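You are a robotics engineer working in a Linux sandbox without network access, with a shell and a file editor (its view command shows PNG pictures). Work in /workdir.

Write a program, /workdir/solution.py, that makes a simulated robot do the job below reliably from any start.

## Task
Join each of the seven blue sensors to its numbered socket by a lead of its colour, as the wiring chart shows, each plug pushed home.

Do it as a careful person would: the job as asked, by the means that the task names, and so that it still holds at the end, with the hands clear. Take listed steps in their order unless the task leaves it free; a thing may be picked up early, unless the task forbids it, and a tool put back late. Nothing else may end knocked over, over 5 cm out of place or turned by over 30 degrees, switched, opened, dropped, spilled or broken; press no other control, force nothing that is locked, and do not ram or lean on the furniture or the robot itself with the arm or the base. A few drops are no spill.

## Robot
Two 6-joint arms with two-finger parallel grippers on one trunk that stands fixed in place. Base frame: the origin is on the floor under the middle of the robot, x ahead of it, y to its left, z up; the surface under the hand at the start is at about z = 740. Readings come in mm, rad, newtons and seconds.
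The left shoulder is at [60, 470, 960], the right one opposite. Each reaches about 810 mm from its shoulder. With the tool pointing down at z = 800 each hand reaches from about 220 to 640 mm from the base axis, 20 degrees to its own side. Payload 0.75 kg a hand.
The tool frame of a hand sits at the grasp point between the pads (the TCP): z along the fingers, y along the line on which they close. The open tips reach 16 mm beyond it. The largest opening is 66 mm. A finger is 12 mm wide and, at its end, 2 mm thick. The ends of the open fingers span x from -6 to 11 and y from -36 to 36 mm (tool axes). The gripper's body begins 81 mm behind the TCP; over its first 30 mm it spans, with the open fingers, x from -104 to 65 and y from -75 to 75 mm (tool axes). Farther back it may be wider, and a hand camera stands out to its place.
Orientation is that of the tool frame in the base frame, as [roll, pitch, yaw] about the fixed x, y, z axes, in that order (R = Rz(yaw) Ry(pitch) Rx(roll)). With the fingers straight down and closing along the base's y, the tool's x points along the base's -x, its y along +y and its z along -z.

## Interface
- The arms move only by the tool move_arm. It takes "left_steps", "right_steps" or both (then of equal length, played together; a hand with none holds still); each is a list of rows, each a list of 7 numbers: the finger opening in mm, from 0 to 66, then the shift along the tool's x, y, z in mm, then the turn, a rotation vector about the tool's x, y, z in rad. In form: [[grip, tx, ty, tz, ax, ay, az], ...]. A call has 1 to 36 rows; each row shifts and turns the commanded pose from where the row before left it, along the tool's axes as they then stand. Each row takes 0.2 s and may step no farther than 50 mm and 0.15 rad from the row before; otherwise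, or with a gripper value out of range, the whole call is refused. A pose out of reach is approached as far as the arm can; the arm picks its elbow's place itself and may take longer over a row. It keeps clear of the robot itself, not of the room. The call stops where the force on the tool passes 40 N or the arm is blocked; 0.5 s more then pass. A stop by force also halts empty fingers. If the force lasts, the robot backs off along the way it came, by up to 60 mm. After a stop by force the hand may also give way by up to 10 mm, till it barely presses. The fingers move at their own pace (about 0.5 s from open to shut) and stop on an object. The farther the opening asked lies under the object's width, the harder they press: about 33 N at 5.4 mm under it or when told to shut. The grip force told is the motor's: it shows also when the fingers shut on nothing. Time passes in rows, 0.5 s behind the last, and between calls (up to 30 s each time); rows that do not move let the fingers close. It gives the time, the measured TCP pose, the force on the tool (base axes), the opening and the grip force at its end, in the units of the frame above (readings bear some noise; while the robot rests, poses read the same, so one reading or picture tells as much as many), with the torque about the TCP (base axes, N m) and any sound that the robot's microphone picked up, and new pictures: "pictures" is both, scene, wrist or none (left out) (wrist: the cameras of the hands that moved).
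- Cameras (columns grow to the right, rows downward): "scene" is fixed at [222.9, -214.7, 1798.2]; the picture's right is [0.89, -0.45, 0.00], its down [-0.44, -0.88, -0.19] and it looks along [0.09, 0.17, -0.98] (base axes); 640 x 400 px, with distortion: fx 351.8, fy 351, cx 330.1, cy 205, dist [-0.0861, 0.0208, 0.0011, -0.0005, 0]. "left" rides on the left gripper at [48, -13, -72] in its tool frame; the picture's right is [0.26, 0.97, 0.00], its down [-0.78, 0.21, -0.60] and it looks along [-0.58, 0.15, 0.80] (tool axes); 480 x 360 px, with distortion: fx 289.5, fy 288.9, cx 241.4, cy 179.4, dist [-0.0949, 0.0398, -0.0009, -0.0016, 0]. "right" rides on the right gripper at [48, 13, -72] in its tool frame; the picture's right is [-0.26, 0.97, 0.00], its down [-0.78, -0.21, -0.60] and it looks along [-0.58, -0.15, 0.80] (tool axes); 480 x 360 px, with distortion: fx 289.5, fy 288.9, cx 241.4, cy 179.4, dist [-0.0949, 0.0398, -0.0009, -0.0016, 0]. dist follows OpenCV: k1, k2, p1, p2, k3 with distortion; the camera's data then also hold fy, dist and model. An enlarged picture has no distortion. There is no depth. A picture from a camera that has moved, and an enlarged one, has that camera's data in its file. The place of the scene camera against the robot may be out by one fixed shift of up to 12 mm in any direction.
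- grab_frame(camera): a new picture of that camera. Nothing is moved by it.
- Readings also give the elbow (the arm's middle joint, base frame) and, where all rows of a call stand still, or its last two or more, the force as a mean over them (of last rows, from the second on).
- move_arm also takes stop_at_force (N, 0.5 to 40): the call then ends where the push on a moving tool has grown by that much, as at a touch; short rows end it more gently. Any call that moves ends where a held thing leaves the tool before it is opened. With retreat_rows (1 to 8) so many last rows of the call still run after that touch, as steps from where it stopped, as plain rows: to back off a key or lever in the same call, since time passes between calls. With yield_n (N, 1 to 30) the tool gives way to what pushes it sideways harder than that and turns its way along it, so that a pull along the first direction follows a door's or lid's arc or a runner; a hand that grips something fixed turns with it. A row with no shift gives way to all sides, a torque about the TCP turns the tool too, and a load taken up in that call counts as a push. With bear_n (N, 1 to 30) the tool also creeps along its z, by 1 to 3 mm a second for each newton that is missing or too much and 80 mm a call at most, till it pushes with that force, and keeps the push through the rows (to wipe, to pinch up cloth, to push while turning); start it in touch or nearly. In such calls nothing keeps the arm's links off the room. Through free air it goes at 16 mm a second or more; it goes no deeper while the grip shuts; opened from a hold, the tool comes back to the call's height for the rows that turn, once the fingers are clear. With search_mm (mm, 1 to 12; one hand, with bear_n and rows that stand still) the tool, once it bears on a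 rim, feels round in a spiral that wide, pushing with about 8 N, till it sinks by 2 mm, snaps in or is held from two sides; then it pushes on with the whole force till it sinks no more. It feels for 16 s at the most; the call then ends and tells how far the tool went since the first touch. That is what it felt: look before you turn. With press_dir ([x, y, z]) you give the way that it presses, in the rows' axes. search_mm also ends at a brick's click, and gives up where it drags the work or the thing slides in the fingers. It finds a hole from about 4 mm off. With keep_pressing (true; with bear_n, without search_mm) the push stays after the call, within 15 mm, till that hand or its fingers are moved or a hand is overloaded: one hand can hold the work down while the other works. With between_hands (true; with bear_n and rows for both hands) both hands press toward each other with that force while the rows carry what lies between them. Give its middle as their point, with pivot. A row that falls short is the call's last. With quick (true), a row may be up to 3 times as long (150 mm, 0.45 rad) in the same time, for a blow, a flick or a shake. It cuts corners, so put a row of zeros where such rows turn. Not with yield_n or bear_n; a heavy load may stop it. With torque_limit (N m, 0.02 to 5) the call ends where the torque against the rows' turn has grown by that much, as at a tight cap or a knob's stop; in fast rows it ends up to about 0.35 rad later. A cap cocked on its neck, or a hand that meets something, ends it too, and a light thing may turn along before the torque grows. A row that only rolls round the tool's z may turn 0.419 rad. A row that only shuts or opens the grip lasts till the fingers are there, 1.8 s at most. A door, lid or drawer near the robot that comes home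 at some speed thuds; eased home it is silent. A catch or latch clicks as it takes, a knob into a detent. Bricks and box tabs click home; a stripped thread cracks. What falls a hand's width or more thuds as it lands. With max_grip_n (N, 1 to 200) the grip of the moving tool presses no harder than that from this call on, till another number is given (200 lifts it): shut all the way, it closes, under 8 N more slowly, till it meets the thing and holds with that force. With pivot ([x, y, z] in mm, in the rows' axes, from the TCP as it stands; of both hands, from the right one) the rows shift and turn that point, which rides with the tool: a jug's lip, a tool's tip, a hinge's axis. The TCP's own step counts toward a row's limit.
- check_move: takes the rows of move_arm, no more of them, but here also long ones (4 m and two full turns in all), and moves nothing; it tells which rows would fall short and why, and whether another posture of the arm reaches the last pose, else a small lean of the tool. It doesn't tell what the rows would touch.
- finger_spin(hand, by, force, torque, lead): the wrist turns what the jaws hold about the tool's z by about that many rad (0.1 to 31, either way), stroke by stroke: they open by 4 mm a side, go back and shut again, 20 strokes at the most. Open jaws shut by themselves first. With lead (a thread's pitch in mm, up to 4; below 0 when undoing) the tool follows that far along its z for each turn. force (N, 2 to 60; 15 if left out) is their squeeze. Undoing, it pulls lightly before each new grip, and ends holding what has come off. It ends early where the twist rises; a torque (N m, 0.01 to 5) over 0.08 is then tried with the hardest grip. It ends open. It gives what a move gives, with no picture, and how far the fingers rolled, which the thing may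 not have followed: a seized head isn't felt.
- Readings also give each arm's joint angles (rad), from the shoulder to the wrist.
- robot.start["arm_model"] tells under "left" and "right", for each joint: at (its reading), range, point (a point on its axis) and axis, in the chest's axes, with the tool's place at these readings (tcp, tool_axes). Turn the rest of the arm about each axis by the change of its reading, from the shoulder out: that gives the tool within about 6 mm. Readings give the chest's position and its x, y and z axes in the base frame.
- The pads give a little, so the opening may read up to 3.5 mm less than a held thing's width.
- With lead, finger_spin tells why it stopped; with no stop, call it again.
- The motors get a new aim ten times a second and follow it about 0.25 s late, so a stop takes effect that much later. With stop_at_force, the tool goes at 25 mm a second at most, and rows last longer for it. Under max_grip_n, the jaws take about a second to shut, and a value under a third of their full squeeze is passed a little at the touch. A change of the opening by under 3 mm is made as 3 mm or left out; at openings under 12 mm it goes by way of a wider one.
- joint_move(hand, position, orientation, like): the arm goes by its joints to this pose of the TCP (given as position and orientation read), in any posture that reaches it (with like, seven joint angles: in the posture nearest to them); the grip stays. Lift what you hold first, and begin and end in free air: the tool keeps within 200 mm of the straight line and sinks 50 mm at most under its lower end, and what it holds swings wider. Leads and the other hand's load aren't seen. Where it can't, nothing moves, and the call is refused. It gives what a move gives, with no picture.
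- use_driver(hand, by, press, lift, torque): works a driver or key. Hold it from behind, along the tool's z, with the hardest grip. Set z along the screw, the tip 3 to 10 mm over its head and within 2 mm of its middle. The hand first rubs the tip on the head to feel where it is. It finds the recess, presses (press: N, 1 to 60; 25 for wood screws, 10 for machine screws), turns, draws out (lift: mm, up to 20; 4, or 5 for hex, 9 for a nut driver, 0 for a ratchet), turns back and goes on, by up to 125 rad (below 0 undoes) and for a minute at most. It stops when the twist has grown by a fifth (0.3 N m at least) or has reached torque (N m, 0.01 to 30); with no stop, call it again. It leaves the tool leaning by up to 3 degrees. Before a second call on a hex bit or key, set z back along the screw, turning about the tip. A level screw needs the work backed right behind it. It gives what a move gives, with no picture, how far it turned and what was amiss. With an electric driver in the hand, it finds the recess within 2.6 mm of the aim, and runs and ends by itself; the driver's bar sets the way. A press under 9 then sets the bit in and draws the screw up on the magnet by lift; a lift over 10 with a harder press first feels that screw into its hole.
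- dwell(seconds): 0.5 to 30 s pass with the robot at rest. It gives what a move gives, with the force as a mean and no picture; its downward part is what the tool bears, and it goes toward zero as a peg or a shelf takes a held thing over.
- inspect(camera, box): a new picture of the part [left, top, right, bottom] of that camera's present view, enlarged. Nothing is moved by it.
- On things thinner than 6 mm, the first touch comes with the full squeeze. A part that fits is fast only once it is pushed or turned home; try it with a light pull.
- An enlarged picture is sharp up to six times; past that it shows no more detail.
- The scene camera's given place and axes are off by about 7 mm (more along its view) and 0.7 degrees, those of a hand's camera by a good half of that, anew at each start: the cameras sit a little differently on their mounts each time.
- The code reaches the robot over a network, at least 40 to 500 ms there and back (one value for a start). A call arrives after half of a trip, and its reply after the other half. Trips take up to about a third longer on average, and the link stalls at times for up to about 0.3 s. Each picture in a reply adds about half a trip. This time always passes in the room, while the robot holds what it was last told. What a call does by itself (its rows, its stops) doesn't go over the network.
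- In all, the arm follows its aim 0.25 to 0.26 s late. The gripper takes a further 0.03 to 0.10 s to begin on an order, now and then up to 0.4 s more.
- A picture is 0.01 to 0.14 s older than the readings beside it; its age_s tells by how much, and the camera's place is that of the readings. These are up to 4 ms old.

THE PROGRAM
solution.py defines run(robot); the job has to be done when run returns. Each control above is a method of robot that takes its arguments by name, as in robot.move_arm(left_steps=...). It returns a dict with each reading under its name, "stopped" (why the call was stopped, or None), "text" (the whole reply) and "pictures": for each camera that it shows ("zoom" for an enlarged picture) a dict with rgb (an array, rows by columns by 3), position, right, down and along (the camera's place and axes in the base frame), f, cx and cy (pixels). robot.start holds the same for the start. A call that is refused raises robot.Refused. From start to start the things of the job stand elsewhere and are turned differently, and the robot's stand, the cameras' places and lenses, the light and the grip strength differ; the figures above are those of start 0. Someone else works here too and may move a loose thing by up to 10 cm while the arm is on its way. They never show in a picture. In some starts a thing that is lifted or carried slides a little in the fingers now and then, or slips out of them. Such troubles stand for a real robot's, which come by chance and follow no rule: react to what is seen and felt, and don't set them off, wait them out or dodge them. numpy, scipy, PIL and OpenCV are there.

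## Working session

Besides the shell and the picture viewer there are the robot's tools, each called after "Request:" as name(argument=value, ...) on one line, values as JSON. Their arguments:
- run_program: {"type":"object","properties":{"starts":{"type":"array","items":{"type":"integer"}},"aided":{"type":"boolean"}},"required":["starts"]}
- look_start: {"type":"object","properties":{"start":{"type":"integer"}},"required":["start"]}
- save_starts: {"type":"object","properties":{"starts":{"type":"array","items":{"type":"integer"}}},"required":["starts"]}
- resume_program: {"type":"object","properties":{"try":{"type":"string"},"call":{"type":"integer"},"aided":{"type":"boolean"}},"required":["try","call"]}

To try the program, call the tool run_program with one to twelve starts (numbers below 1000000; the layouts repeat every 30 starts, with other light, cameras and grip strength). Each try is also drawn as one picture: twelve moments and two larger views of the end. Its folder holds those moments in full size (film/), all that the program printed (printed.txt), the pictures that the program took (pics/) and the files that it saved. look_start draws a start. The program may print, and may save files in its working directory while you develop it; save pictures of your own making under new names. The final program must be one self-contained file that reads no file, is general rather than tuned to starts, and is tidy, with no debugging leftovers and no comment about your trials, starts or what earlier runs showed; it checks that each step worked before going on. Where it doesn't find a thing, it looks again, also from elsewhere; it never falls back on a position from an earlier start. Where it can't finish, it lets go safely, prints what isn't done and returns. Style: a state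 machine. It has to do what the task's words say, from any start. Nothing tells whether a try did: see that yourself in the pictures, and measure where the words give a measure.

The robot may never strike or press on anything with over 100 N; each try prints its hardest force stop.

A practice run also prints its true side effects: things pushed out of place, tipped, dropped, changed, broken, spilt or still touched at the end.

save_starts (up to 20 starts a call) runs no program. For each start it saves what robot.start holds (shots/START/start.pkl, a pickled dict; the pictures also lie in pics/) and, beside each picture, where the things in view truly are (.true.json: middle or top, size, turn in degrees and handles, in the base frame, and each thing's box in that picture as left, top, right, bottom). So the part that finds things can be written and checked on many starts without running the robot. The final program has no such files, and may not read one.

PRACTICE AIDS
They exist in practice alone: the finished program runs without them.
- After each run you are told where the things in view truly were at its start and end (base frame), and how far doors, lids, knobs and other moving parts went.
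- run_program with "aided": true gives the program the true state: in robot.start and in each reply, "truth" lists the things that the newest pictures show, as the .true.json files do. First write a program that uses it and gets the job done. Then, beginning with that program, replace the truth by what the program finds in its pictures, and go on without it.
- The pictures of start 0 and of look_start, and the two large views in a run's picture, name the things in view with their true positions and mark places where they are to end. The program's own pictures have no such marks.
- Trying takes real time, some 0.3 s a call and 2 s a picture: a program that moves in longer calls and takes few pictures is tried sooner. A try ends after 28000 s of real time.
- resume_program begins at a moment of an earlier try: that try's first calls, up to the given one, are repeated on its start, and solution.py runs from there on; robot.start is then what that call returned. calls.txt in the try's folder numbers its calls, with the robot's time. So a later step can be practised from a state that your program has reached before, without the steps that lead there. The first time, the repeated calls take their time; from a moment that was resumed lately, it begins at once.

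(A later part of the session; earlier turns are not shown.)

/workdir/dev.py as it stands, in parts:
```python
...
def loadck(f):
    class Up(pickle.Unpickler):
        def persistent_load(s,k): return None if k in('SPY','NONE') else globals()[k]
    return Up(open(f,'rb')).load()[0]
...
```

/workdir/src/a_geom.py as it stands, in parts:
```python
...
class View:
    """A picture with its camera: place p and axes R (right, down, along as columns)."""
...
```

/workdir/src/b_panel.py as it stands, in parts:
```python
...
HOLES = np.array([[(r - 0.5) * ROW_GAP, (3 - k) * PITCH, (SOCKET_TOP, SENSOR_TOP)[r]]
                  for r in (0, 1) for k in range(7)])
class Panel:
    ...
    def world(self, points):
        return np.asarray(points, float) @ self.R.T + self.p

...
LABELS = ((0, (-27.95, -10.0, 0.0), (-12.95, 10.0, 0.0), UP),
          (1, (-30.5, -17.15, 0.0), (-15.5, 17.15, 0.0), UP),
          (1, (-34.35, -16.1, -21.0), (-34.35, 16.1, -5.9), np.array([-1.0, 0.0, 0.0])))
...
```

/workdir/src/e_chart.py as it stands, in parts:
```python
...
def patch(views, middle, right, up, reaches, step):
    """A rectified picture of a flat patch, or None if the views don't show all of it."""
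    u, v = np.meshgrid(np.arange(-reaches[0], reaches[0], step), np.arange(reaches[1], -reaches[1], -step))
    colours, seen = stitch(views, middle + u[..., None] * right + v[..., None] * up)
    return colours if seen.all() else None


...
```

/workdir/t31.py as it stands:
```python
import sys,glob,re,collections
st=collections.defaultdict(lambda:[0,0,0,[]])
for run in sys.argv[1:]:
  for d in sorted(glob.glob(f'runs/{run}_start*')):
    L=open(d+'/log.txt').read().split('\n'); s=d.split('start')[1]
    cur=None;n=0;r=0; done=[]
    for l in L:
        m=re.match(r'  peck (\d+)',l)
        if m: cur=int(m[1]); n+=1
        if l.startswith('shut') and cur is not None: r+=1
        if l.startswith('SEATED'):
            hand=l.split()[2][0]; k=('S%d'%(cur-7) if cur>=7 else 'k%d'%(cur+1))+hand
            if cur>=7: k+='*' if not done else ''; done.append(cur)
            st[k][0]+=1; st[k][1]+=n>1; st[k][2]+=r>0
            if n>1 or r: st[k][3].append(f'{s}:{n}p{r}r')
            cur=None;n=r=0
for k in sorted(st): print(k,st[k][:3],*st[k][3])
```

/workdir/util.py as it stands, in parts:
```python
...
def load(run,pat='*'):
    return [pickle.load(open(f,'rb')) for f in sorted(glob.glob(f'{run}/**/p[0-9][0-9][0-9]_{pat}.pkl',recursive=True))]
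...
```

Request:
run_program(starts=[116,127,117,119,122,111,101,103])

```text
start 116: the program ran to its end; ended at 1466 s after 826 calls; force stops 0; side effects: none; picture: runs/049_start116/film.png
truly, at the start (base frame, mm): yellow sensor lead middle [348.0, 380.0, 749.0]; yellow plug middle [277.0, 293.0, 748.0], turned -31.0 degrees; yellow plug middle [308.0, 274.0, 747.0], turned -16.0 degrees; yellow sensor lead middle [315.0, -219.0, 743.0]; yellow plug middle [303.0, -104.0, 747.0], turned 175.0 degrees; yellow plug middle [343.0, -107.0, 747.0], turned -3.0 degrees; orange sensor lead middle [400.0, 350.0, 744.0]; orange plug middle [375.0, 237.0, 747.0], turned 176.0 degrees; orange plug middle [422.0, 235.0, 747.0], turned -180.0 degrees; black sensor lead middle [460.0, -348.0, 743.0]; black plug middle [402.0, -247.0, 747.0], turned -161.0 degrees; black plug middle [440.0, -234.0, 747.0], turned 21.0 degrees; orange sensor lead middle [467.0, 356.0, 743.0]; orange plug middle [455.0, 238.0, 747.0], turned -2.0 degrees; orange plug middle [494.0, 246.0, 747.0], turned -176.0 degrees; black sensor lead middle [598.0, 340.0, 743.0]
truly, at the end (base frame, mm): yellow sensor lead middle [503.0, 42.0, 869.0]; yellow plug middle [535.0, 132.0, 811.0], turned 108.0 degrees; yellow plug middle [420.0, 44.0, 797.0], turned -61.0 degrees; yellow sensor lead middle [482.0, 130.0, 911.0]; yellow plug middle [535.0, 88.0, 811.0], turned 48.0 degrees; yellow plug middle [419.0, 132.0, 797.0], turned 102.0 degrees; orange sensor lead middle [439.0, -44.0, 822.0]; orange plug middle [534.0, -44.0, 811.0], turned 17.0 degrees; orange plug middle [420.0, -132.0, 797.0], turned -161.0 degrees; black sensor lead middle [450.0, -82.0,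 850.0]; black plug middle [420.0, 0.0, 797.0], turned -107.0 degrees; black plug middle [535.0, -88.0, 811.0], turned 88.0 degrees; orange sensor lead middle [526.0, -25.0, 850.0]; orange plug middle [535.0, 44.0, 811.0], turned -73.0 degrees; orange plug middle [420.0, -44.0, 797.0], turned -60.0 degrees; black sensor lead middle [453.0, -9.0, 829.0]
hang_lead: the arm was stopped (stopped in row 7 (left hand): the held thing left the tool; the commanded pose is now the measured one)
done [3, 2, 1, 0, 4, 5, 6] t1466#826 1533

start 127: the program ran to its end; ended at 550 s after 397 calls; force stops 0; side effects: none; picture: runs/049_start127/film.png
truly, at the start (base frame, mm): yellow sensor lead middle [312.0, 288.0, 745.0]; yellow plug middle [273.0, 178.0, 747.0], turned 167.0 degrees; yellow plug middle [312.0, 174.0, 748.0], turned 161.0 degrees; yellow sensor lead middle [413.0, -432.0, 744.0]; yellow plug middle [340.0, -342.0, 747.0], turned -150.0 degrees; yellow plug middle [371.0, -324.0, 747.0], turned -151.0 degrees; orange sensor lead middle [304.0, 201.0, 743.0]; orange plug middle [308.0, 85.0, 747.0], turned 10.0 degrees; orange plug middle [348.0, 94.0, 747.0], turned -167.0 degrees; black sensor lead middle [453.0, -438.0, 744.0]; black plug middle [437.0, -322.0, 748.0], turned -164.0 degrees; black plug middle [477.0, -324.0, 747.0], turned 178.0 degrees; orange sensor lead middle [526.0, 272.0, 744.0]; orange plug middle [451.0, 184.0, 747.0], turned 150.0 degrees; orange plug middle [485.0, 164.0, 747.0], turned 150.0 degrees; black sensor lead middle [553.0, 266.0, 747.0]
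truly, at the end (base frame, mm): yellow sensor lead middle [413.0, -432.0, 744.0]; yellow plug middle [340.0, -342.0, 747.0], turned -150.0 degrees; yellow plug middle [371.0, -324.0, 747.0], turned -151.0 degrees; black sensor lead middle [453.0, -438.0, 744.0]; black plug middle [437.0, -322.0, 748.0], turned -164.0 degrees; black plug middle [477.0, -324.0, 747.0], turned 178.0 degrees; black sensor lead middle [553.0, 266.0, 747.0]; black plug middle [539.0, 152.0, 748.0], turned 8.0 degrees; black plug middle [578.0, 153.0, 747.0], turned 4.0 degrees; yellow sensor lead middle [601.0, -431.0, 743.0]; yellow plug middle [538.0, -333.0, 747.0], turned -158.0 degrees; yellow plug middle [575.0, -318.0, 747.0], turned 24.0 degrees
read_chart: the chart can't be read
read_chart: the chart can't be read
read_chart: the chart can't be read
read_chart: the chart can't be read
read_chart: the chart can't be read
read_chart: the chart can't be read
read_chart: the chart can't be read
read_chart: the chart can't be read
read_chart: the chart can't be read
read_chart: the chart can't be read
read_chart: the chart can't be read
read_chart: the chart can't be read
read_chart: the chart can't be read
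read_chart: the chart can't be read
Not done: the leads of the sensors [1, 2, 3, 4, 5, 6, 7] from the left
done [] t550#397 428

start 117: the program ran to its end; ended at 1427 s after 819 calls; force stops 0; side effects: none; picture: runs/049_start117/film.png
truly, at the start (base frame, mm): yellow sensor lead middle [314.0, 388.0, 743.0]; yellow plug middle [273.0, 279.0, 747.0], turned -11.0 degrees; yellow plug middle [313.0, 272.0, 747.0], turned -14.0 degrees; yellow sensor lead middle [310.0, -306.0, 743.0]; yellow plug middle [272.0, -196.0, 747.0], turned -172.0 degrees; yellow plug middle [311.0, -190.0, 747.0], turned 10.0 degrees; orange sensor lead middle [291.0, 302.0, 750.0]; orange plug middle [291.0, 188.0, 747.0], turned 11.0 degrees; orange plug middle [330.0, 195.0, 747.0], turned 10.0 degrees; black sensor lead middle [446.0, -341.0, 744.0]; black plug middle [411.0, -229.0, 747.0], turned -172.0 degrees; black plug middle [442.0, -228.0, 747.0], turned -169.0 degrees; orange sensor lead middle [412.0, 392.0, 743.0]; orange plug middle [443.0, 281.0, 747.0], turned 24.0 degrees; orange plug middle [479.0, 298.0, 747.0], turned -154.0 degrees; black sensor lead middle [630.0, 324.0, 743.0]
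truly, at the end (base frame, mm): yellow sensor lead middle [485.0, 154.0, 852.0]; yellow plug middle [419.0, 132.0, 797.0], turned 108.0 degrees; yellow plug middle [535.0, 88.0, 811.0], turned -80.0 degrees; yellow sensor lead middle [492.0, -78.0, 902.0]; yellow plug middle [535.0, -132.0, 811.0], turned 88.0 degrees; yellow plug middle [419.0, -88.0, 797.0], turned 47.0 degrees; orange sensor lead middle [498.0, -36.0, 893.0]; orange plug middle [419.0, -44.0, 797.0], turned 108.0 degrees; orange plug middle [535.0, 45.0, 811.0], turned -90.0 degrees; black sensor lead middle [488.0, 62.0, 908.0]; black plug middle [420.0, 88.0, 797.0], turned -94.0 degrees; black plug middle [535.0, 0.0, 811.0], turned -119.0 degrees; orange sensor lead middle [482.0, -97.0, 910.0]; orange plug middle [419.0, -132.0, 797.0], turned 78.0 degrees; orange plug middle [535.0, -44.0, 811.0], turned 133.0 degrees; black sensor lead middle [487.0, -38.0, 909.0]
done [3, 4, 2, 1, 0, 5, 6] t1427#819 1490

start 119: the program ran to its end; ended at 1451 s after 825 calls; force stops 0; side effects: none; picture: runs/049_start119/film.png
truly, at the start (base frame, mm): yellow sensor lead middle [309.0, 271.0, 743.0]; yellow plug middle [289.0, 157.0, 747.0], turned -1.0 degrees; yellow plug middle [329.0, 157.0, 747.0], turned -179.0 degrees; yellow sensor lead middle [296.0, -341.0, 743.0]; yellow plug middle [306.0, -225.0, 747.0], turned 164.0 degrees; yellow plug middle [344.0, -235.0, 747.0], turned -14.0 degrees; orange sensor lead middle [370.0, 310.0, 743.0]; orange plug middle [372.0, 194.0, 747.0], turned 10.0 degrees; orange plug middle [411.0, 201.0, 747.0], turned -168.0 degrees; black sensor lead middle [426.0, -379.0, 743.0]; black plug middle [415.0, -263.0, 747.0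], turned 174.0 degrees; black plug middle [455.0, -266.0, 747.0], turned -4.0 degrees; orange sensor lead middle [468.0, 301.0, 743.0]; orange plug middle [457.0, 186.0, 747.0], turned 3.0 degrees; orange plug middle [497.0, 189.0, 747.0], turned -175.0 degrees; black sensor lead middle [591.0, 310.0, 743.0]
truly, at the end (base frame, mm): yellow sensor lead middle [482.0, 25.0, 907.0]; yellow plug middle [419.0, -6.0, 797.0], turned 107.0 degrees; yellow plug middle [535.0, 83.0, 811.0], turned -75.0 degrees; yellow sensor lead middle [465.0, -163.0, 910.0]; yellow plug middle [419.0, -138.0, 797.0], turned -96.0 degrees; yellow plug middle [535.0, -182.0, 811.0], turned 91.0 degrees; orange sensor lead middle [480.0, -146.0, 911.0]; orange plug middle [419.0, -182.0, 797.0], turned 93.0 degrees; orange plug middle [535.0, -94.0, 811.0], turned 129.0 degrees; black sensor lead middle [452.0, -43.0, 850.0]; black plug middle [420.0, 38.0, 797.0], turned -101.0 degrees; black plug middle [535.0, -50.0, 811.0], turned 87.0 degrees; orange sensor lead middle [485.0, -69.0, 909.0]; orange plug middle [535.0, -6.0, 811.0], turned -45.0 degrees; orange plug middle [419.0, -94.0, 797.0], turned -105.0 degrees; black sensor lead middle [488.0, -73.0, 906.0]
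done [1, 2, 3, 0, 4, 5, 6] t1451#825 1435

start 122: the program ran to its end; ended at 1562 s after 804 calls; force stops 0; side effects: none; picture: runs/049_start122/film.png
truly, at the start (base frame, mm): yellow sensor lead middle [333.0, 215.0, 743.0]; yellow plug middle [283.0, 111.0, 747.0], turned -17.0 degrees; yellow plug middle [321.0, 100.0, 747.0], turned 166.0 degrees; yellow sensor lead middle [314.0, -480.0, 743.0]; yellow plug middle [338.0, -366.0, 747.0], turned 157.0 degrees; yellow plug middle [375.0, -381.0, 747.0], turned -21.0 degrees; orange sensor lead middle [396.0, 284.0, 743.0]; orange plug middle [380.0, 169.0, 747.0], turned -2.0 degrees; orange plug middle [420.0, 171.0, 747.0], turned -176.0 degrees; black sensor lead middle [441.0, -441.0, 743.0]; black plug middle [430.0, -326.0, 747.0], turned 175.0 degrees; black plug middle [470.0, -329.0, 747.0], turned -3.0 degrees; orange sensor lead middle [435.0, 270.0, 746.0]; orange plug middle [473.0, 160.0, 747.0], turned -153.0 degrees; orange plug middle [505.0, 180.0, 747.0], turned -154.0 degrees; black sensor lead middle [526.0, 296.0, 743.0]
truly, at the end (base frame, mm): yellow sensor lead middle [495.0, -39.0, 900.0]; yellow plug middle [419.0, -56.0, 797.0], turned 99.0 degrees; yellow plug middle [535.0, 32.0, 811.0], turned -83.0 degrees; yellow sensor lead middle [496.0, -164.0, 890.0]; yellow plug middle [535.0, -232.0, 811.0], turned 82.0 degrees; yellow plug middle [419.0, -188.0, 797.0], turned 45.0 degrees; orange sensor lead middle [487.0, -116.0, 908.0]; orange plug middle [419.0, -144.0, 797.0], turned 96.0 degrees; orange plug middle [535.0, -56.0, 811.0], turned 119.0 degrees; black sensor lead middle [452.0, -92.0, 847.0]; black plug middle [420.0,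 -12.0, 797.0], turned -114.0 degrees; black plug middle [535.0, -100.0, 811.0], turned 87.0 degrees; orange sensor lead middle [469.0, -187.0, 910.0]; orange plug middle [535.0, -144.0, 811.0], turned -17.0 degrees; orange plug middle [419.0, -232.0, 797.0], turned -107.0 degrees; black sensor lead middle [491.0, -117.0, 902.0]
done [1, 0, 2, 3, 4, 5, 6] t1562#804 1477

start 111: the program ran to its end; ended at 1468 s after 809 calls; force stops 0; side effects: none; picture: runs/049_start111/film.png
truly, at the start (base frame, mm): yellow sensor lead middle [272.0, 403.0, 744.0]; yellow plug middle [213.0, 306.0, 747.0], turned -18.0 degrees; yellow plug middle [259.0, 284.0, 748.0], turned 35.0 degrees; yellow sensor lead middle [321.0, -313.0, 743.0]; yellow plug middle [275.0, -207.0, 747.0], turned -167.0 degrees; yellow plug middle [313.0, -197.0, 747.0], turned 15.0 degrees; orange sensor lead middle [280.0, 276.0, 745.0]; orange plug middle [231.0, 176.0, 747.0], turned 16.0 degrees; orange plug middle [268.0, 192.0, 747.0], turned -156.0 degrees; black sensor lead middle [395.0, -312.0, 743.0]; black plug middle [391.0, -195.0, 747.0], turned 172.0 degrees; black plug middle [431.0, -201.0, 747.0], turned -7.0 degrees; orange sensor lead middle [323.0, 375.0, 745.0]; orange plug middle [361.0, 271.0, 747.0], turned 33.0 degrees; orange plug middle [402.0, 284.0, 747.0], turned 35.0 degrees; black sensor lead middle [426.0, 382.0, 743.0]
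truly, at the end (base frame, mm): yellow sensor lead middle [454.0, 92.0, 877.0]; yellow plug middle [485.0, 182.0, 811.0], turned -84.0 degrees; yellow plug middle [369.0, 94.0, 797.0], turned -72.0 degrees; yellow sensor lead middle [447.0, -14.0, 891.0]; yellow plug middle [485.0, -82.0, 811.0], turned 87.0 degrees; yellow plug middle [370.0, -38.0, 797.0], turned 49.0 degrees; orange sensor lead middle [430.0, -38.0, 820.0]; orange plug middle [485.0, 6.0, 811.0], turned 53.0 degrees; orange plug middle [369.0, -82.0, 797.0], turned 48.0 degrees; black sensor lead middle [431.0, 103.0, 912.0]; black plug middle [485.0, 50.0, 811.0], turned 22.0 degrees; black plug middle [369.0, 138.0, 797.0], turned 117.0 degrees; orange sensor lead middle [447.0, 18.0, 897.0]; orange plug middle [370.0, 6.0, 797.0], turned 100.0 degrees; orange plug middle [485.0, 94.0, 811.0], turned -98.0 degrees; black sensor lead middle [444.0, 29.0, 901.0]
done [3, 2, 1, 0, 4, 5, 6] t1468#809 1564

start 101: the program ran to its end; ended at 1656 s after 789 calls; force stops 0; side effects: none; picture: runs/049_start101/film.png
truly, at the start (base frame, mm): yellow sensor lead middle [216.0, 297.0, 743.0]; yellow plug middle [194.0, 188.0, 747.0], turned 2.0 degrees; yellow plug middle [245.0, 179.0, 747.0], turned 8.0 degrees; yellow sensor lead middle [345.0, -431.0, 745.0]; yellow plug middle [281.0, -328.0, 747.0], turned -157.0 degrees; yellow plug middle [357.0, -313.0, 748.0], turned -149.0 degrees; orange sensor lead middle [263.0, 303.0, 746.0]; orange plug middle [315.0, 200.0, 747.0], turned -145.0 degrees; orange plug middle [346.0, 222.0, 747.0], turned -144.0 degrees; black sensor lead middle [343.0, -418.0, 746.0]; black plug middle [389.0, -309.0, 747.0], turned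 -29.0 degrees; black plug middle [424.0, -336.0, 747.0], turned -35.0 degrees; orange sensor lead middle [436.0, 300.0, 743.0]; orange plug middle [407.0, 188.0, 747.0], turned -6.0 degrees; orange plug middle [447.0, 185.0, 747.0], turned 176.0 degrees; black sensor lead middle [567.0, 333.0, 743.0]
truly, at the end (base frame, mm): yellow sensor lead middle [415.0, -197.0, 899.0]; yellow plug middle [485.0, -182.0, 811.0], turned -76.0 degrees; yellow plug middle [369.0, -138.0, 797.0], turned -133.0 degrees; yellow sensor lead middle [445.0, 5.0, 897.0]; yellow plug middle [369.0, -6.0, 797.0], turned -55.0 degrees; yellow plug middle [485.0, 82.0, 811.0], turned -159.0 degrees; orange sensor lead middle [425.0, -141.0, 911.0]; orange plug middle [485.0, -94.0, 811.0], turned -22.0 degrees; orange plug middle [369.0, -182.0, 797.0], turned -133.0 degrees; black sensor lead middle [428.0, -95.0, 912.0]; black plug middle [485.0, -138.0, 811.0], turned 178.0 degrees; black plug middle [369.0, -50.0, 797.0], turned 19.0 degrees; orange sensor lead middle [434.0, -68.0, 909.0]; orange plug middle [485.0, -6.0, 811.0], turned -45.0 degrees; orange plug middle [369.0, -94.0, 797.0], turned -106.0 degrees; black sensor lead middle [439.0, 8.0, 906.0]
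done [2, 3, 1, 0, 4, 5, 6] t1655#789 1630

start 103: the program ran to its end; ended at 1656 s after 813 calls; force stops 0; side effects: none; picture: runs/049_start103/film.png
truly, at the start (base frame, mm): yellow sensor lead middle [303.0, 278.0, 742.0]; yellow plug middle [344.0, 171.0, 747.0], turned 29.0 degrees; yellow plug middle [376.0, 188.0, 747.0], turned 32.0 degrees; yellow sensor lead middle [344.0, -420.0, 743.0]; yellow plug middle [330.0, -304.0, 747.0], turned 176.0 degrees; yellow plug middle [370.0, -306.0, 747.0], turned -3.0 degrees; orange sensor lead middle [328.0, 199.0, 744.0]; orange plug middle [349.0, 89.0, 747.0], turned -157.0 degrees; orange plug middle [388.0, 96.0, 747.0], turned -158.0 degrees; black sensor lead middle [350.0, -307.0, 745.0]; black plug middle [350.0, -192.0, 747.0], turned 171.0 degrees; black plug middle [390.0, -198.0, 747.0], turned 171.0 degrees; orange sensor lead middle [539.0, 301.0, 743.0]; orange plug middle [503.0, 191.0, 747.0], turned -9.0 degrees; orange plug middle [542.0, 186.0, 747.0], turned 173.0 degrees; black sensor lead middle [656.0, 272.0, 743.0]
truly, at the end (base frame, mm): yellow sensor lead middle [553.0, 7.0, 892.0]; yellow plug middle [585.0, 82.0, 811.0], turned -100.0 degrees; yellow plug middle [470.0, -6.0, 797.0], turned -59.0 degrees; yellow sensor lead middle [505.0, -202.0, 874.0]; yellow plug middle [469.0, -138.0, 797.0], turned -109.0 degrees; yellow plug middle [585.0, -182.0, 811.0], turned 70.0 degrees; orange sensor lead middle [534.0, -59.0, 910.0]; orange plug middle [470.0, -94.0, 797.0], turned 76.0 degrees; orange plug middle [585.0, -6.0, 811.0], turned 126.0 degrees; black sensor lead middle [537.0, -1.0, 911.0]; black plug middle [470.0, 38.0, 797.0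], turned -107.0 degrees; black plug middle [585.0, -50.0, 811.0], turned 99.0 degrees; orange sensor lead middle [528.0, -139.0, 912.0]; orange plug middle [469.0, -182.0, 797.0], turned 78.0 degrees; orange plug middle [585.0, -94.0, 811.0], turned 136.0 degrees; black sensor lead middle [543.0, -65.0, 900.0]
done [2, 1, 0, 3, 4, 5, 6] t1656#813 1688
```

```bash
cd /workdir && ./sm2 049; python3 t31.py 049 | grep ':'; cat src/e_chart.py; head -24 runs/049_start127/log.txt | cut -c1-150 | grep -v sight
```

```text
049/101: s2(c8) 19,16, s3(c8) 19,16, s1(c14) 19,19, s0(c8) 19,19, s4(c5) 16,16, s5 16,16, s6 16,16,
049/103: s2(c27) 19,19, s1(c15) 19,20, s0(c17) 2p19,19, s3(c22) 19,19, s4(c17) 20,19, s5 19,19, s6 19,2p19,
049/111: s3(c37) 16,19, s2(c36) 16,19, s1 19,16, s0(c5) 2p16,16, s4(c5) 16,19, s5 19,19, s6 19,19,
049/116: s3 19,19, s2 19,19, s1 19,16, s0 16,16, s4(c9) 
   !hang_lead#475 the arm was stopped   s4(c6) 19,2p16, s5 19,19, s6 19,19,
049/117: s3(c6) 19,19, s4 20,19, s2 19,2p19, s1 16,16, s0 3p16,16, s5 19,19, s6 19,16,
049/119: s1 16,19, s2 19,2p16, s3 19,16, s0 19,20, s4 19,2p19, s5 19,2p16, s6 16,2p16,
049/122: s1(c6) 20,16, s0 20,19, s2 20,19, s3 19,19, s4(c9) 19,3p16, s5 19,16, s6 19,3p16,
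049/127:
   !read_chart#32 the chart can't be read  
   !read_chart#58 the chart can't be read  
   !read_chart#84 the chart can't be read  
   !read_chart#110 the chart can't be read  
   !read_chart#136 the chart can't be read  
   !read_chart#162 the chart can't be read  
   !read_chart#188 the chart can't be read  
   !read_chart#214 the chart can't be read  
   !read_chart#240 the chart can't be read  
   !read_chart#266 the chart can't be read  
   !read_chart#292 the chart can't be read  
   !read_chart#318 the chart can't be read  
   !read_chart#344 the chart can't be read  
   !read_chart#370 the chart can't be read  GIVEUP 
S0l [7, 3, 0] 103:2p0r 111:2p0r 117:3p0r
k4r [7, 1, 0] 119:2p0r
k5l [3, 1, 0] 117:2p0r
k5r [4, 1, 0] 119:2p0r
k6r [7, 3, 0] 103:2p0r 119:2p0r 122:3p0r
k7r [7, 3, 0] 116:2p0r 119:2p0r 122:3p0r


# ---------------------------------------------------------------- the wiring chart

class Chart:
    """A tent card. Places on its face are given as (to the right of its middle, up from its foot)."""

    WIDTH, HEIGHT, LEAN = 420.0, 302.0, np.radians(30)
    ROWS = 220.0 - 33.0 * np.arange(7)
    NAME, SWATCH, NUMBER = (-198, -68), (-48, 6), (125, 172)

    def __init__(self, x, y, yaw):
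        self.p, self.R = np.array([x, y, TABLE]), rot(2, yaw)
        self.face = np.array([[0, -1, 0], [np.sin(self.LEAN), 0, np.cos(self.LEAN)]]) @ self.R.T

    def world(self, places):
        return self.p + np.asarray(places, float) @ self.face

    def distance(self, points):
        x, y, z = np.moveaxis((np.asarray(points) - self.p) @ self.R, -1, 0)
        return np.max([z * np.sin(self.LEAN) - x * np.cos(self.LEAN), abs(y) - self.WIDTH / 2,
                       z - self.HEIGHT * np.cos(self.LEAN), -x], axis=0)


def spot_chart(view, panel):
    """The chart, from the bright outline of its face, or None."""
    t = np.linspace(-0.45, 0.45, 12)[:, None]
    size = np.array([Chart.WIDTH, Chart.HEIGHT])
    ways = np.array([[1, 0], [-1, 0], [0, 1], [0, -1]])
    outline = np.stack([(way / 2 + t * way[::-1] + [0, 0.5]) * size for way in ways])
    image = np.log(cv2.GaussianBlur(view.rgb[..., 0].astype(np.float32), (0, 0), 0.8) + 5)
    best = np.r_[panel.world([230, 0, 0])[:2], panel.yaw]
    for reaches, steps, gap in (((140, 260, 0.6), (8, 8, 0.04), 7.0), ((9, 9, 0.05), (1.5, 1.5, 0.007), 2.0)):
        tried = []
        for yaw in lattice(best[2:], [[1]], reaches[2:], steps[2:])[:, 0]:
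            feet = lattice(np.r_[best[:2], 0], np.eye(3)[:2], reaches[:2], steps[:2])
            inner, outer = (view.project(feet[:, None, None] + Chart(0, 0, yaw).world(outline + s * ways[:, None]))
                            for s in (-gap, gap))
            contrast = np.clip((sample(image, inner) - sample(image, outer)) / 0.2, -1, 1) * view.inside(outer)
            scores = contrast.mean((1, 2))
            tried.append((scores.max(), *feet[scores.argmax(), :2], yaw))
        score, *best = np.array(max(tried))
        best = np.array(best)
    log("chart", best, score)  #D
    return Chart(*best) if score > 0.4 else None


def patch(views, middle, right, up, reaches, step):
    """A rectified picture of a flat patch, or None if the views don't show all of it."""
    u, v = np.meshgrid(np.arange(-reaches[0], reaches[0], step), np.arange(reaches[1], -reaches[1], -step))
    colours, seen = stitch(views, middle + u[..., None] * right + v[..., None] * up)
    return colours if seen.all() else None


def lettering(rgb):
    """The print along the middle of a patch, cut to its bounds and scaled to a common size."""
    grey = cv2.GaussianBlur(rgb[..., 0].astype(np.float32), (0, 0), 0.7)
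    ink = ramp(grey, np.percentile(grey, 80), np.percentile(grey, 3) - 1)
    blots, _ = ndimage.label(ndimage.binary_opening(ink > 0.45, np.ones((2, 2))))
    middle = len(blots) // 2
    kept = set(blots[middle - 3:middle + 4].ravel()) - {0} - set(blots[:, [0, -1]].ravel())
    rows, columns = np.nonzero(np.isin(blots, list(kept)))
    if len(rows) < 20:
        return np.zeros(48 * 24)
    shape = cv2.resize(ink[rows.min():rows.max() + 1, columns.min():columns.max() + 1], (48, 24))
    shape = cv2.GaussianBlur(shape, (0, 0), 1.0)
    return unit((shape - shape.mean()).ravel() + 1e-6)


def matching(printed, labels):
    """For each printed cell the label that says the same, or None if that isn't clear."""
    if any(cell is None for cell in printed + labels):
        return None
    likeness = np.array([lettering(cell) for cell in printed]) @ np.array([lettering(cell) for cell in labels]).T
    rows, columns = linear_sum_assignment(likeness, maximize=True)
    pairs = likeness[:, columns]
    margins = pairs[rows, rows][:, None] + pairs[rows, rows] - pairs - pairs.T + np.eye(7)
    log("match", columns, pairs[rows, rows], margins.min())  #D
    return columns if margins.min() > 0.12 and pairs[rows, rows].min() > 0.5 else None


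def read_wiring(chart, chart_views, panel, panel_views):
    """For each sensor its lead's colour and its socket, or None if the pictures don't tell."""
    def cells(span, height):
        return [patch(chart_views, chart.world([np.mean(span), row]), *chart.face, (np.ptp(span) / 2, height), 0.7)
                for row in Chart.ROWS]

    def labels(row):
        _, low, high, _ = LABELS[row]
        reaches = np.subtract(high, low)[1::-1] / 2 - 0.6
        return [patch(panel_views, panel.world(hole + np.add(low, high) / 2), -panel.R[:, 1], panel.R[:, 0], reaches, 0.25)
                for hole in HOLES[7 * row:7 * row + 7]]

    names, swatches = cells(Chart.NAME, 14.5), cells(Chart.SWATCH, 3)
    sensors, sockets = matching(names, labels(1)), matching(cells(Chart.NUMBER, 14.5), labels(0))
    if sensors is None or sockets is None or any(swatch is None for swatch in swatches):
        return None
    wiring = {}
    for sensor, socket, name, swatch in zip(sensors, sockets, names, swatches):
        maps = colour_maps(swatch, np.percentile(name, 80, axis=(0, 1)))
        colour = max(COLOURS, key=lambda c: maps[c].mean())
        log(colour, maps[colour].mean())  #D
        if maps[colour].mean() < 0.6:
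            return None
        wiring[int(sensor)] = colour, int(socket)
    return wiring
== find_panel t0#0
panel [458.8 -85.6 0.00] -0.007126236713690734 456
== calibrate t9#6
== read_chart t65#32
chart [629.6 -39.9 0.20] 1.0
match [0 1 2 3 4 5 6] [0.96 0.99 0.98 0.99 0.99 0.97 0.99] 0.63983973438855
match [2 1 4 0 6 3 5] [0.99 -0.05 0.98 0.00 0.98 0.98 0.97] 0.027653067307778736
chart [631.4 -38.1 0.20] 0.6417931318283081
chart [631.1 -38.4 0.21] 0.584334671497345
SETBACK the chart can't be read | l [-175.0 250.0 1086.0] 7.7 r [-158.0 -232.0 1085.0] 8.6
   p001
== recover t100#58
```

```bash
cd /workdir && ls runs/049_start127/pics/*.png | sed 's/.*\///; s/.png//' | head -60 | tr '\n' ' '
```

```text
000_left 000_right 000_scene 006_scene 007_zoom 011_left 013_left 016_left 018_left 021_left 028_right 030_right 033_right 035_right 038_right 042_scene 043_zoom 044_zoom 045_zoom 046_zoom 047_zoom 048_zoom 052_left 055_left 056_zoom 057_zoom 064_right 066_right 067_zoom 068_zoom 072_scene 073_scene 074_zoom 075_zoom 076_zoom 077_zoom 078_zoom 079_zoom 083_left 085_left 087_zoom 088_zoom 094_right 097_right 098_zoom 099_zoom 103_scene 104_scene 105_zoom 106_zoom 107_zoom 108_zoom 109_zoom 110_zoom 114_left 116_left 117_zoom 118_zoom 124_right 126_right 
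```

```bash
cd /workdir && cat > t36.py <<'E'
from dev import *
d='runs/049_start127'; job=loadck(sorted(glob.glob(d+'/c*_read_chart.ck'))[0]); rig=job.rig
def V(n,scene=True):
    f=glob.glob(f'{d}/pics/{n:03d}_*.json')[0]; j=json.load(open(f)); j['rgb']=cv2.imread(f[:-4]+'png')[:,:,::-1].copy(); v=View(j)
    if scene: v.p,v.R=rig.scene.p,rig.scene.R
    return v
if __name__=='__main__':
    vs=[V(n) for n in (46,47,48)]; panel=rig.panel
    _,low,high,_=LABELS[0]; reaches=np.subtract(high,low)[1::-1]/2-.6
    ps=[patch(vs,panel.world(h+np.add(low,high)/2),-panel.R[:,1],panel.R[:,0],reaches,.25) for h in HOLES[:7]]
    top=np.hstack([np.pad(p,((3,3),(3,3),(0,0))) for p in ps])[:,:,::-1]; top=cv2.resize(top,None,fx=1280/top.shape[1],fy=1280/top.shape[1])
    ims=[cv2.resize(V(n).rgb[:,:,::-1],(320,240)) for n in (46,52,55,56,57,64,67,68)]
    cv2.imwrite('v/a.png',np.vstack([top,np.hstack(ims[:4]),np.hstack(ims[4:])])); print('ok',LABELS)
E
python3 t36.py
```

```text
ok ((0, (-27.95, -10.0, 0.0), (-12.95, 10.0, 0.0), array([0., 0., 1.])), (1, (-30.5, -17.15, 0.0), (-15.5, 17.15, 0.0), array([0., 0., 1.])), (1, (-34.35, -16.1, -21.0), (-34.35, 16.1, -5.9), array([-1.,  0.,  0.])))
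```

View /workdir/v/a.png

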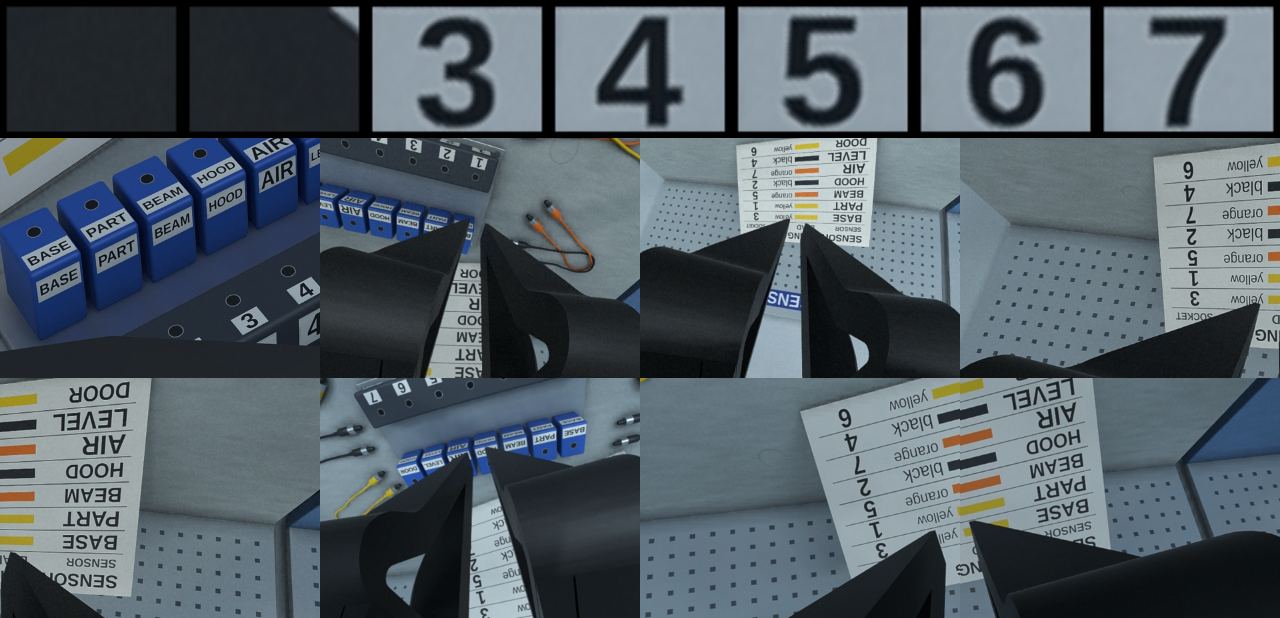

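```bash
cd /workdir && python3 - <<'E'
import cv2,numpy as np,json
d='runs/049_start127/pics/'
print(json.load(open(d+'000_scene.json')))
cv2.imwrite('v/a.png',np.hstack([cv2.imread(d+n+'_scene.png') for n in ('000','042')]))
E
```

```text
{'position': [-249.2, 334.2, 1421.9], 'right': [-0.5848, -0.8112, 0.0], 'down': [-0.4987, 0.3596, -0.7886], 'along': [0.6397, -0.4612, -0.6148], 'f': 499.9, 'cx': 330.1, 'cy': 205.0, 'fy': 498.8, 'dist': [-0.0861, 0.0208, 0.0011, -0.0005, 0], 'model': 'radial', 'age_s': 0.101}
```

View /workdir/v/a.png

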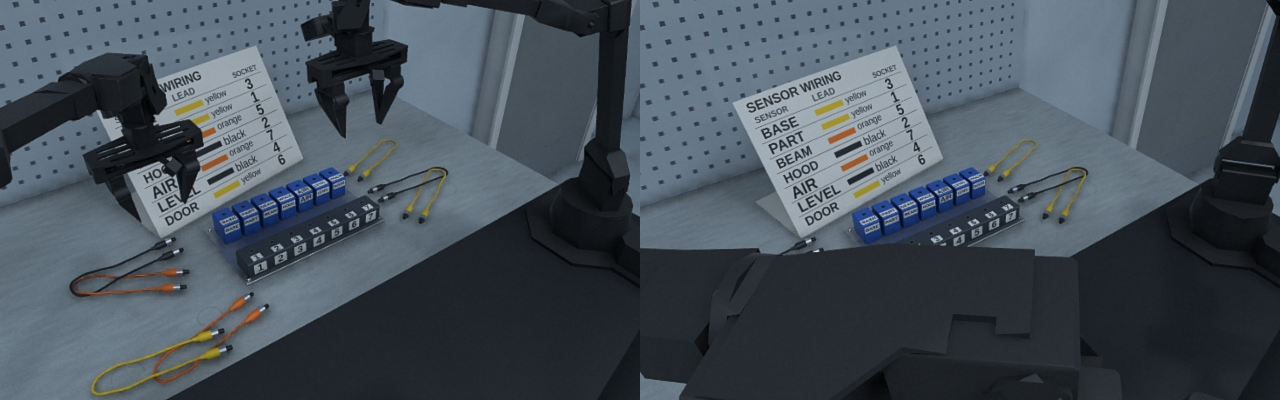

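```bash
cd /workdir && cat > t37.py <<'E'
import glob,json,re,numpy as np,pickle
D={}
for f in glob.glob('runs/*_start*/pics/000_scene.json'): D[int(re.search(r'start(\d+)',f)[1])]=json.load(open(f))
for f in glob.glob('shots/*/start.pkl'): D[int(f.split('/')[1])]=pickle.load(open(f,'rb'))['pictures']['scene']
if __name__=='__main__':
    for s in sorted(D):
        j=D[s]; print(s,*np.round(j['position']).astype(int),'f',round(j['f']),end=' | ')
E
python3 t37.py
```

```text
0 223 -215 1798 f 352 | 1 168 -273 1814 f 423 | 2 168 -276 1788 f 372 | 3 249 -252 1816 f 389 | 4 0 317 2103 f 506 | 5 160 -206 1792 f 419 | 6 -20 -378 2084 f 506 | 7 200 -226 1792 f 442 | 8 59 -40 1797 f 396 | 9 264 -177 1817 f 365 | 10 182 35 1852 f 374 | 11 -11 -276 2134 f 487 | 12 11 -302 2117 f 506 | 13 247 -342 1767 f 369 | 14 238 -116 1780 f 305 | 15 237 -174 1825 f 383 | 16 220 -36 1840 f 368 | 17 187 -61 1811 f 424 | 18 270 -238 1815 f 407 | 19 238 -33 1831 f 322 | 20 213 -205 1830 f 428 | 21 164 -142 1795 f 351 | 22 198 -311 1786 f 384 | 23 221 -162 1818 f 396 | 24 159 22 1826 f 406 | 25 260 -184 1813 f 403 | 26 196 -75 1808 f 432 | 27 -27 -210 2089 f 471 | 28 86 -394 2106 f 487 | 29 184 -220 1789 f 390 | 31 198 -174 1838 f 389 | 34 147 -99 1833 f 402 | 35 195 -220 1796 f 383 | 37 227 -818 1405 f 423 | 41 160 -82 1835 f 341 | 43 232 -177 1803 f 324 | 47 253 -223 1819 f 390 | 48 225 -353 1776 f 398 | 51 22 156 1772 f 389 | 55 282 -204 1815 f 404 | 56 -51 -236 2084 f 506 | 57 357 -663 1508 f 390 | 60 -2 -327 2092 f 506 | 61 244 -115 1853 f 387 | 62 54 -468 2080 f 496 | 63 259 -102 1831 f 361 | 64 8 -180 1780 f 426 | 65 153 -265 1782 f 425 | 66 226 -781 1502 f 400 | 67 230 -174 1805 f 458 | 68 128 -299 1767 f 374 | 69 195 -388 1767 f 404 | 70 123 -92 1846 f 418 | 71 131 -304 1794 f 368 | 72 197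 -78 1828 f 381 | 73 232 -127 1808 f 331 | 74 266 -156 1776 f 351 | 75 234 -319 1803 f 402 | 76 204 -305 1791 f 373 | 77 261 -321 1802 f 399 | 78 254 -144 1826 f 361 | 79 192 -222 1816 f 401 | 80 177 -344 1787 f 427 | 81 1 92 1771 f 470 | 82 148 -318 1772 f 381 | 83 200 -86 1825 f 378 | 84 160 -31 1826 f 378 | 85 260 -188 1813 f 403 | 86 151 -116 1794 f 420 | 87 -48 -807 1770 f 506 | 88 237 -111 1820 f 351 | 89 -40 1029 2116 f 506 | 90 169 -302 1773 f 408 | 91 355 522 1909 f 506 | 92 168 -284 1786 f 384 | 93 220 -395 1774 f 393 | 94 94 -138 1816 f 412 | 95 143 -319 1767 f 442 | 96 231 -208 1809 f 380 | 97 220 -308 1778 f 402 | 101 159 -130 1832 f 344 | 103 292 -776 1459 f 391 | 111 110 -64 1798 f 352 | 116 24 -151 2122 f 506 | 117 234 -254 1769 f 352 | 119 -56 -177 2095 f 506 | 122 211 -269 1797 f 359 | 127 -249 334 1422 f 500 | 
```

Request:
save_starts(starts=[1000,1001,1002,1003,1004,1005,1006,1007,1008,1009,1010,1011,1012,1013,1014,1015,1016,1017,1018,1019])

```text
shots/1000: start.pkl, pics/000_scene.true.json, pics/000_right.true.json, pics/000_left.true.json
shots/1001: start.pkl, pics/000_scene.true.json, pics/000_right.true.json, pics/000_left.true.json
shots/1002: start.pkl, pics/000_scene.true.json, pics/000_right.true.json, pics/000_left.true.json
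shots/1003: start.pkl, pics/000_scene.true.json, pics/000_right.true.json, pics/000_left.true.json
shots/1004: start.pkl, pics/000_scene.true.json, pics/000_right.true.json, pics/000_left.true.json
shots/1005: start.pkl, pics/000_scene.true.json, pics/000_right.true.json, pics/000_left.true.json
shots/1006: start.pkl, pics/000_scene.true.json, pics/000_right.true.json, pics/000_left.true.json
shots/1007: start.pkl, pics/000_scene.true.json, pics/000_right.true.json, pics/000_left.true.json
shots/1008: start.pkl, pics/000_scene.true.json, pics/000_right.true.json, pics/000_left.true.json
shots/1009: start.pkl, pics/000_scene.true.json, pics/000_right.true.json, pics/000_left.true.json
shots/1010: start.pkl, pics/000_scene.true.json, pics/000_right.true.json, pics/000_left.true.json
shots/1011: start.pkl, pics/000_scene.true.json, pics/000_right.true.json, pics/000_left.true.json
shots/1012: start.pkl, pics/000_scene.true.json, pics/000_right.true.json, pics/000_left.true.json
shots/1013: start.pkl, pics/000_scene.true.json, pics/000_right.true.json, pics/000_left.true.json
shots/1014: start.pkl, pics/000_scene.true.json, pics/000_right.true.json, pics/000_left.true.json
shots/1015: start.pkl, pics/000_scene.true.json, pics/000_right.true.json, pics/000_left.true.json
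shots/1016: start.pkl, pics/000_scene.true.json, pics/000_right.true.json, pics/000_left.true.json
shots/1017: start.pkl, pics/000_scene.true.json, pics/000_right.true.json, pics/000_left.true.json
shots/1018: start.pkl, pics/000_scene.true.json, pics/000_right.true.json, pics/000_left.true.json
shots/1019: start.pkl, pics/000_scene.true.json, pics/000_right.true.json, pics/000_left.true.json
```

Request:
save_starts(starts=[1020,1021,1022,1023,1024,1025,1026,1027,1028,1029,1030,1031,1032,1033,1034,1035,1036,1037,1038,1039])

```text
shots/1020: start.pkl, pics/000_scene.true.json, pics/000_right.true.json, pics/000_left.true.json
shots/1021: start.pkl, pics/000_scene.true.json, pics/000_right.true.json, pics/000_left.true.json
shots/1022: start.pkl, pics/000_scene.true.json, pics/000_right.true.json, pics/000_left.true.json
shots/1023: start.pkl, pics/000_scene.true.json, pics/000_right.true.json, pics/000_left.true.json
shots/1024: start.pkl, pics/000_scene.true.json, pics/000_right.true.json, pics/000_left.true.json
shots/1025: start.pkl, pics/000_scene.true.json, pics/000_right.true.json, pics/000_left.true.json
shots/1026: start.pkl, pics/000_scene.true.json, pics/000_right.true.json, pics/000_left.true.json
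shots/1027: start.pkl, pics/000_scene.true.json, pics/000_right.true.json, pics/000_left.true.json
shots/1028: start.pkl, pics/000_scene.true.json, pics/000_right.true.json, pics/000_left.true.json
shots/1029: start.pkl, pics/000_scene.true.json, pics/000_right.true.json, pics/000_left.true.json
shots/1030: start.pkl, pics/000_scene.true.json, pics/000_right.true.json, pics/000_left.true.json
shots/1031: start.pkl, pics/000_scene.true.json, pics/000_right.true.json, pics/000_left.true.json
shots/1032: start.pkl, pics/000_scene.true.json, pics/000_right.true.json, pics/000_left.true.json
shots/1033: start.pkl, pics/000_scene.true.json, pics/000_right.true.json, pics/000_left.true.json
shots/1034: start.pkl, pics/000_scene.true.json, pics/000_right.true.json, pics/000_left.true.json
shots/1035: start.pkl, pics/000_scene.true.json, pics/000_right.true.json, pics/000_left.true.json
shots/1036: start.pkl, pics/000_scene.true.json, pics/000_right.true.json, pics/000_left.true.json
shots/1037: start.pkl, pics/000_scene.true.json, pics/000_right.true.json, pics/000_left.true.json
shots/1038: start.pkl, pics/000_scene.true.json, pics/000_right.true.json, pics/000_left.true.json
shots/1039: start.pkl, pics/000_scene.true.json, pics/000_right.true.json, pics/000_left.true.json
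```

Request:
save_starts(starts=[1040,1041,1042,1043,1044,1045,1046,1047,1048,1049,1050,1051,1052,1053,1054,1055,1056,1057,1058,1059])

```text
shots/1040: start.pkl, pics/000_scene.true.json, pics/000_right.true.json, pics/000_left.true.json
shots/1041: start.pkl, pics/000_scene.true.json, pics/000_right.true.json, pics/000_left.true.json
shots/1042: start.pkl, pics/000_scene.true.json, pics/000_right.true.json, pics/000_left.true.json
shots/1043: start.pkl, pics/000_scene.true.json, pics/000_right.true.json, pics/000_left.true.json
shots/1044: start.pkl, pics/000_scene.true.json, pics/000_right.true.json, pics/000_left.true.json
shots/1045: start.pkl, pics/000_scene.true.json, pics/000_right.true.json, pics/000_left.true.json
shots/1046: start.pkl, pics/000_scene.true.json, pics/000_right.true.json, pics/000_left.true.json
shots/1047: start.pkl, pics/000_scene.true.json, pics/000_right.true.json, pics/000_left.true.json
shots/1048: start.pkl, pics/000_scene.true.json, pics/000_right.true.json, pics/000_left.true.json
shots/1049: start.pkl, pics/000_scene.true.json, pics/000_right.true.json, pics/000_left.true.json
shots/1050: start.pkl, pics/000_scene.true.json, pics/000_right.true.json, pics/000_left.true.json
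shots/1051: start.pkl, pics/000_scene.true.json, pics/000_right.true.json, pics/000_left.true.json
shots/1052: start.pkl, pics/000_scene.true.json, pics/000_right.true.json, pics/000_left.true.json
shots/1053: start.pkl, pics/000_scene.true.json, pics/000_right.true.json, pics/000_left.true.json
shots/1054: start.pkl, pics/000_scene.true.json, pics/000_right.true.json, pics/000_left.true.json
shots/1055: start.pkl, pics/000_scene.true.json, pics/000_right.true.json, pics/000_left.true.json
shots/1056: start.pkl, pics/000_scene.true.json, pics/000_right.true.json, pics/000_left.true.json
shots/1057: start.pkl, pics/000_scene.true.json, pics/000_right.true.json, pics/000_left.true.json
shots/1058: start.pkl, pics/000_scene.true.json, pics/000_right.true.json, pics/000_left.true.json
shots/1059: start.pkl, pics/000_scene.true.json, pics/000_right.true.json, pics/000_left.true.json
```

Request:
save_starts(starts=[1060,1061,1062,1063,1064,1065,1066,1067,1068,1069,1070,1071,1072,1073,1074,1075,1076,1077,1078,1079])

```text
shots/1060: start.pkl, pics/000_scene.true.json, pics/000_right.true.json, pics/000_left.true.json
shots/1061: start.pkl, pics/000_scene.true.json, pics/000_right.true.json, pics/000_left.true.json
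shots/1062: start.pkl, pics/000_scene.true.json, pics/000_right.true.json, pics/000_left.true.json
shots/1063: start.pkl, pics/000_scene.true.json, pics/000_right.true.json, pics/000_left.true.json
shots/1064: start.pkl, pics/000_scene.true.json, pics/000_right.true.json, pics/000_left.true.json
shots/1065: start.pkl, pics/000_scene.true.json, pics/000_right.true.json, pics/000_left.true.json
shots/1066: start.pkl, pics/000_scene.true.json, pics/000_right.true.json, pics/000_left.true.json
shots/1067: start.pkl, pics/000_scene.true.json, pics/000_right.true.json, pics/000_left.true.json
shots/1068: start.pkl, pics/000_scene.true.json, pics/000_right.true.json, pics/000_left.true.json
shots/1069: start.pkl, pics/000_scene.true.json, pics/000_right.true.json, pics/000_left.true.json
shots/1070: start.pkl, pics/000_scene.true.json, pics/000_right.true.json, pics/000_left.true.json
shots/1071: start.pkl, pics/000_scene.true.json, pics/000_right.true.json, pics/000_left.true.json
shots/1072: start.pkl, pics/000_scene.true.json, pics/000_right.true.json, pics/000_left.true.json
shots/1073: start.pkl, pics/000_scene.true.json, pics/000_right.true.json, pics/000_left.true.json
shots/1074: start.pkl, pics/000_scene.true.json, pics/000_right.true.json, pics/000_left.true.json
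shots/1075: start.pkl, pics/000_scene.true.json, pics/000_right.true.json, pics/000_left.true.json
shots/1076: start.pkl, pics/000_scene.true.json, pics/000_right.true.json, pics/000_left.true.json
shots/1077: start.pkl, pics/000_scene.true.json, pics/000_right.true.json, pics/000_left.true.json
shots/1078: start.pkl, pics/000_scene.true.json, pics/000_right.true.json, pics/000_left.true.json
shots/1079: start.pkl, pics/000_scene.true.json, pics/000_right.true.json, pics/000_left.true.json
```

Request:
save_starts(starts=[1080,1081,1082,1083,1084,1085,1086,1087,1088,1089,1090,1091,1092,1093,1094,1095,1096,1097,1098,1099])

```text
shots/1080: start.pkl, pics/000_scene.true.json, pics/000_right.true.json, pics/000_left.true.json
shots/1081: start.pkl, pics/000_scene.true.json, pics/000_right.true.json, pics/000_left.true.json
shots/1082: start.pkl, pics/000_scene.true.json, pics/000_right.true.json, pics/000_left.true.json
shots/1083: start.pkl, pics/000_scene.true.json, pics/000_right.true.json, pics/000_left.true.json
shots/1084: start.pkl, pics/000_scene.true.json, pics/000_right.true.json, pics/000_left.true.json
shots/1085: start.pkl, pics/000_scene.true.json, pics/000_right.true.json, pics/000_left.true.json
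shots/1086: start.pkl, pics/000_scene.true.json, pics/000_right.true.json, pics/000_left.true.json
shots/1087: start.pkl, pics/000_scene.true.json, pics/000_right.true.json, pics/000_left.true.json
shots/1088: start.pkl, pics/000_scene.true.json, pics/000_right.true.json, pics/000_left.true.json
shots/1089: start.pkl, pics/000_scene.true.json, pics/000_right.true.json, pics/000_left.true.json
shots/1090: start.pkl, pics/000_scene.true.json, pics/000_right.true.json, pics/000_left.true.json
shots/1091: start.pkl, pics/000_scene.true.json, pics/000_right.true.json, pics/000_left.true.json
shots/1092: start.pkl, pics/000_scene.true.json, pics/000_right.true.json, pics/000_left.true.json
shots/1093: start.pkl, pics/000_scene.true.json, pics/000_right.true.json, pics/000_left.true.json
shots/1094: start.pkl, pics/000_scene.true.json, pics/000_right.true.json, pics/000_left.true.json
shots/1095: start.pkl, pics/000_scene.true.json, pics/000_right.true.json, pics/000_left.true.json
shots/1096: start.pkl, pics/000_scene.true.json, pics/000_right.true.json, pics/000_left.true.json
shots/1097: start.pkl, pics/000_scene.true.json, pics/000_right.true.json, pics/000_left.true.json
shots/1098: start.pkl, pics/000_scene.true.json, pics/000_right.true.json, pics/000_left.true.json
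shots/1099: start.pkl, pics/000_scene.true.json, pics/000_right.true.json, pics/000_left.true.json
```

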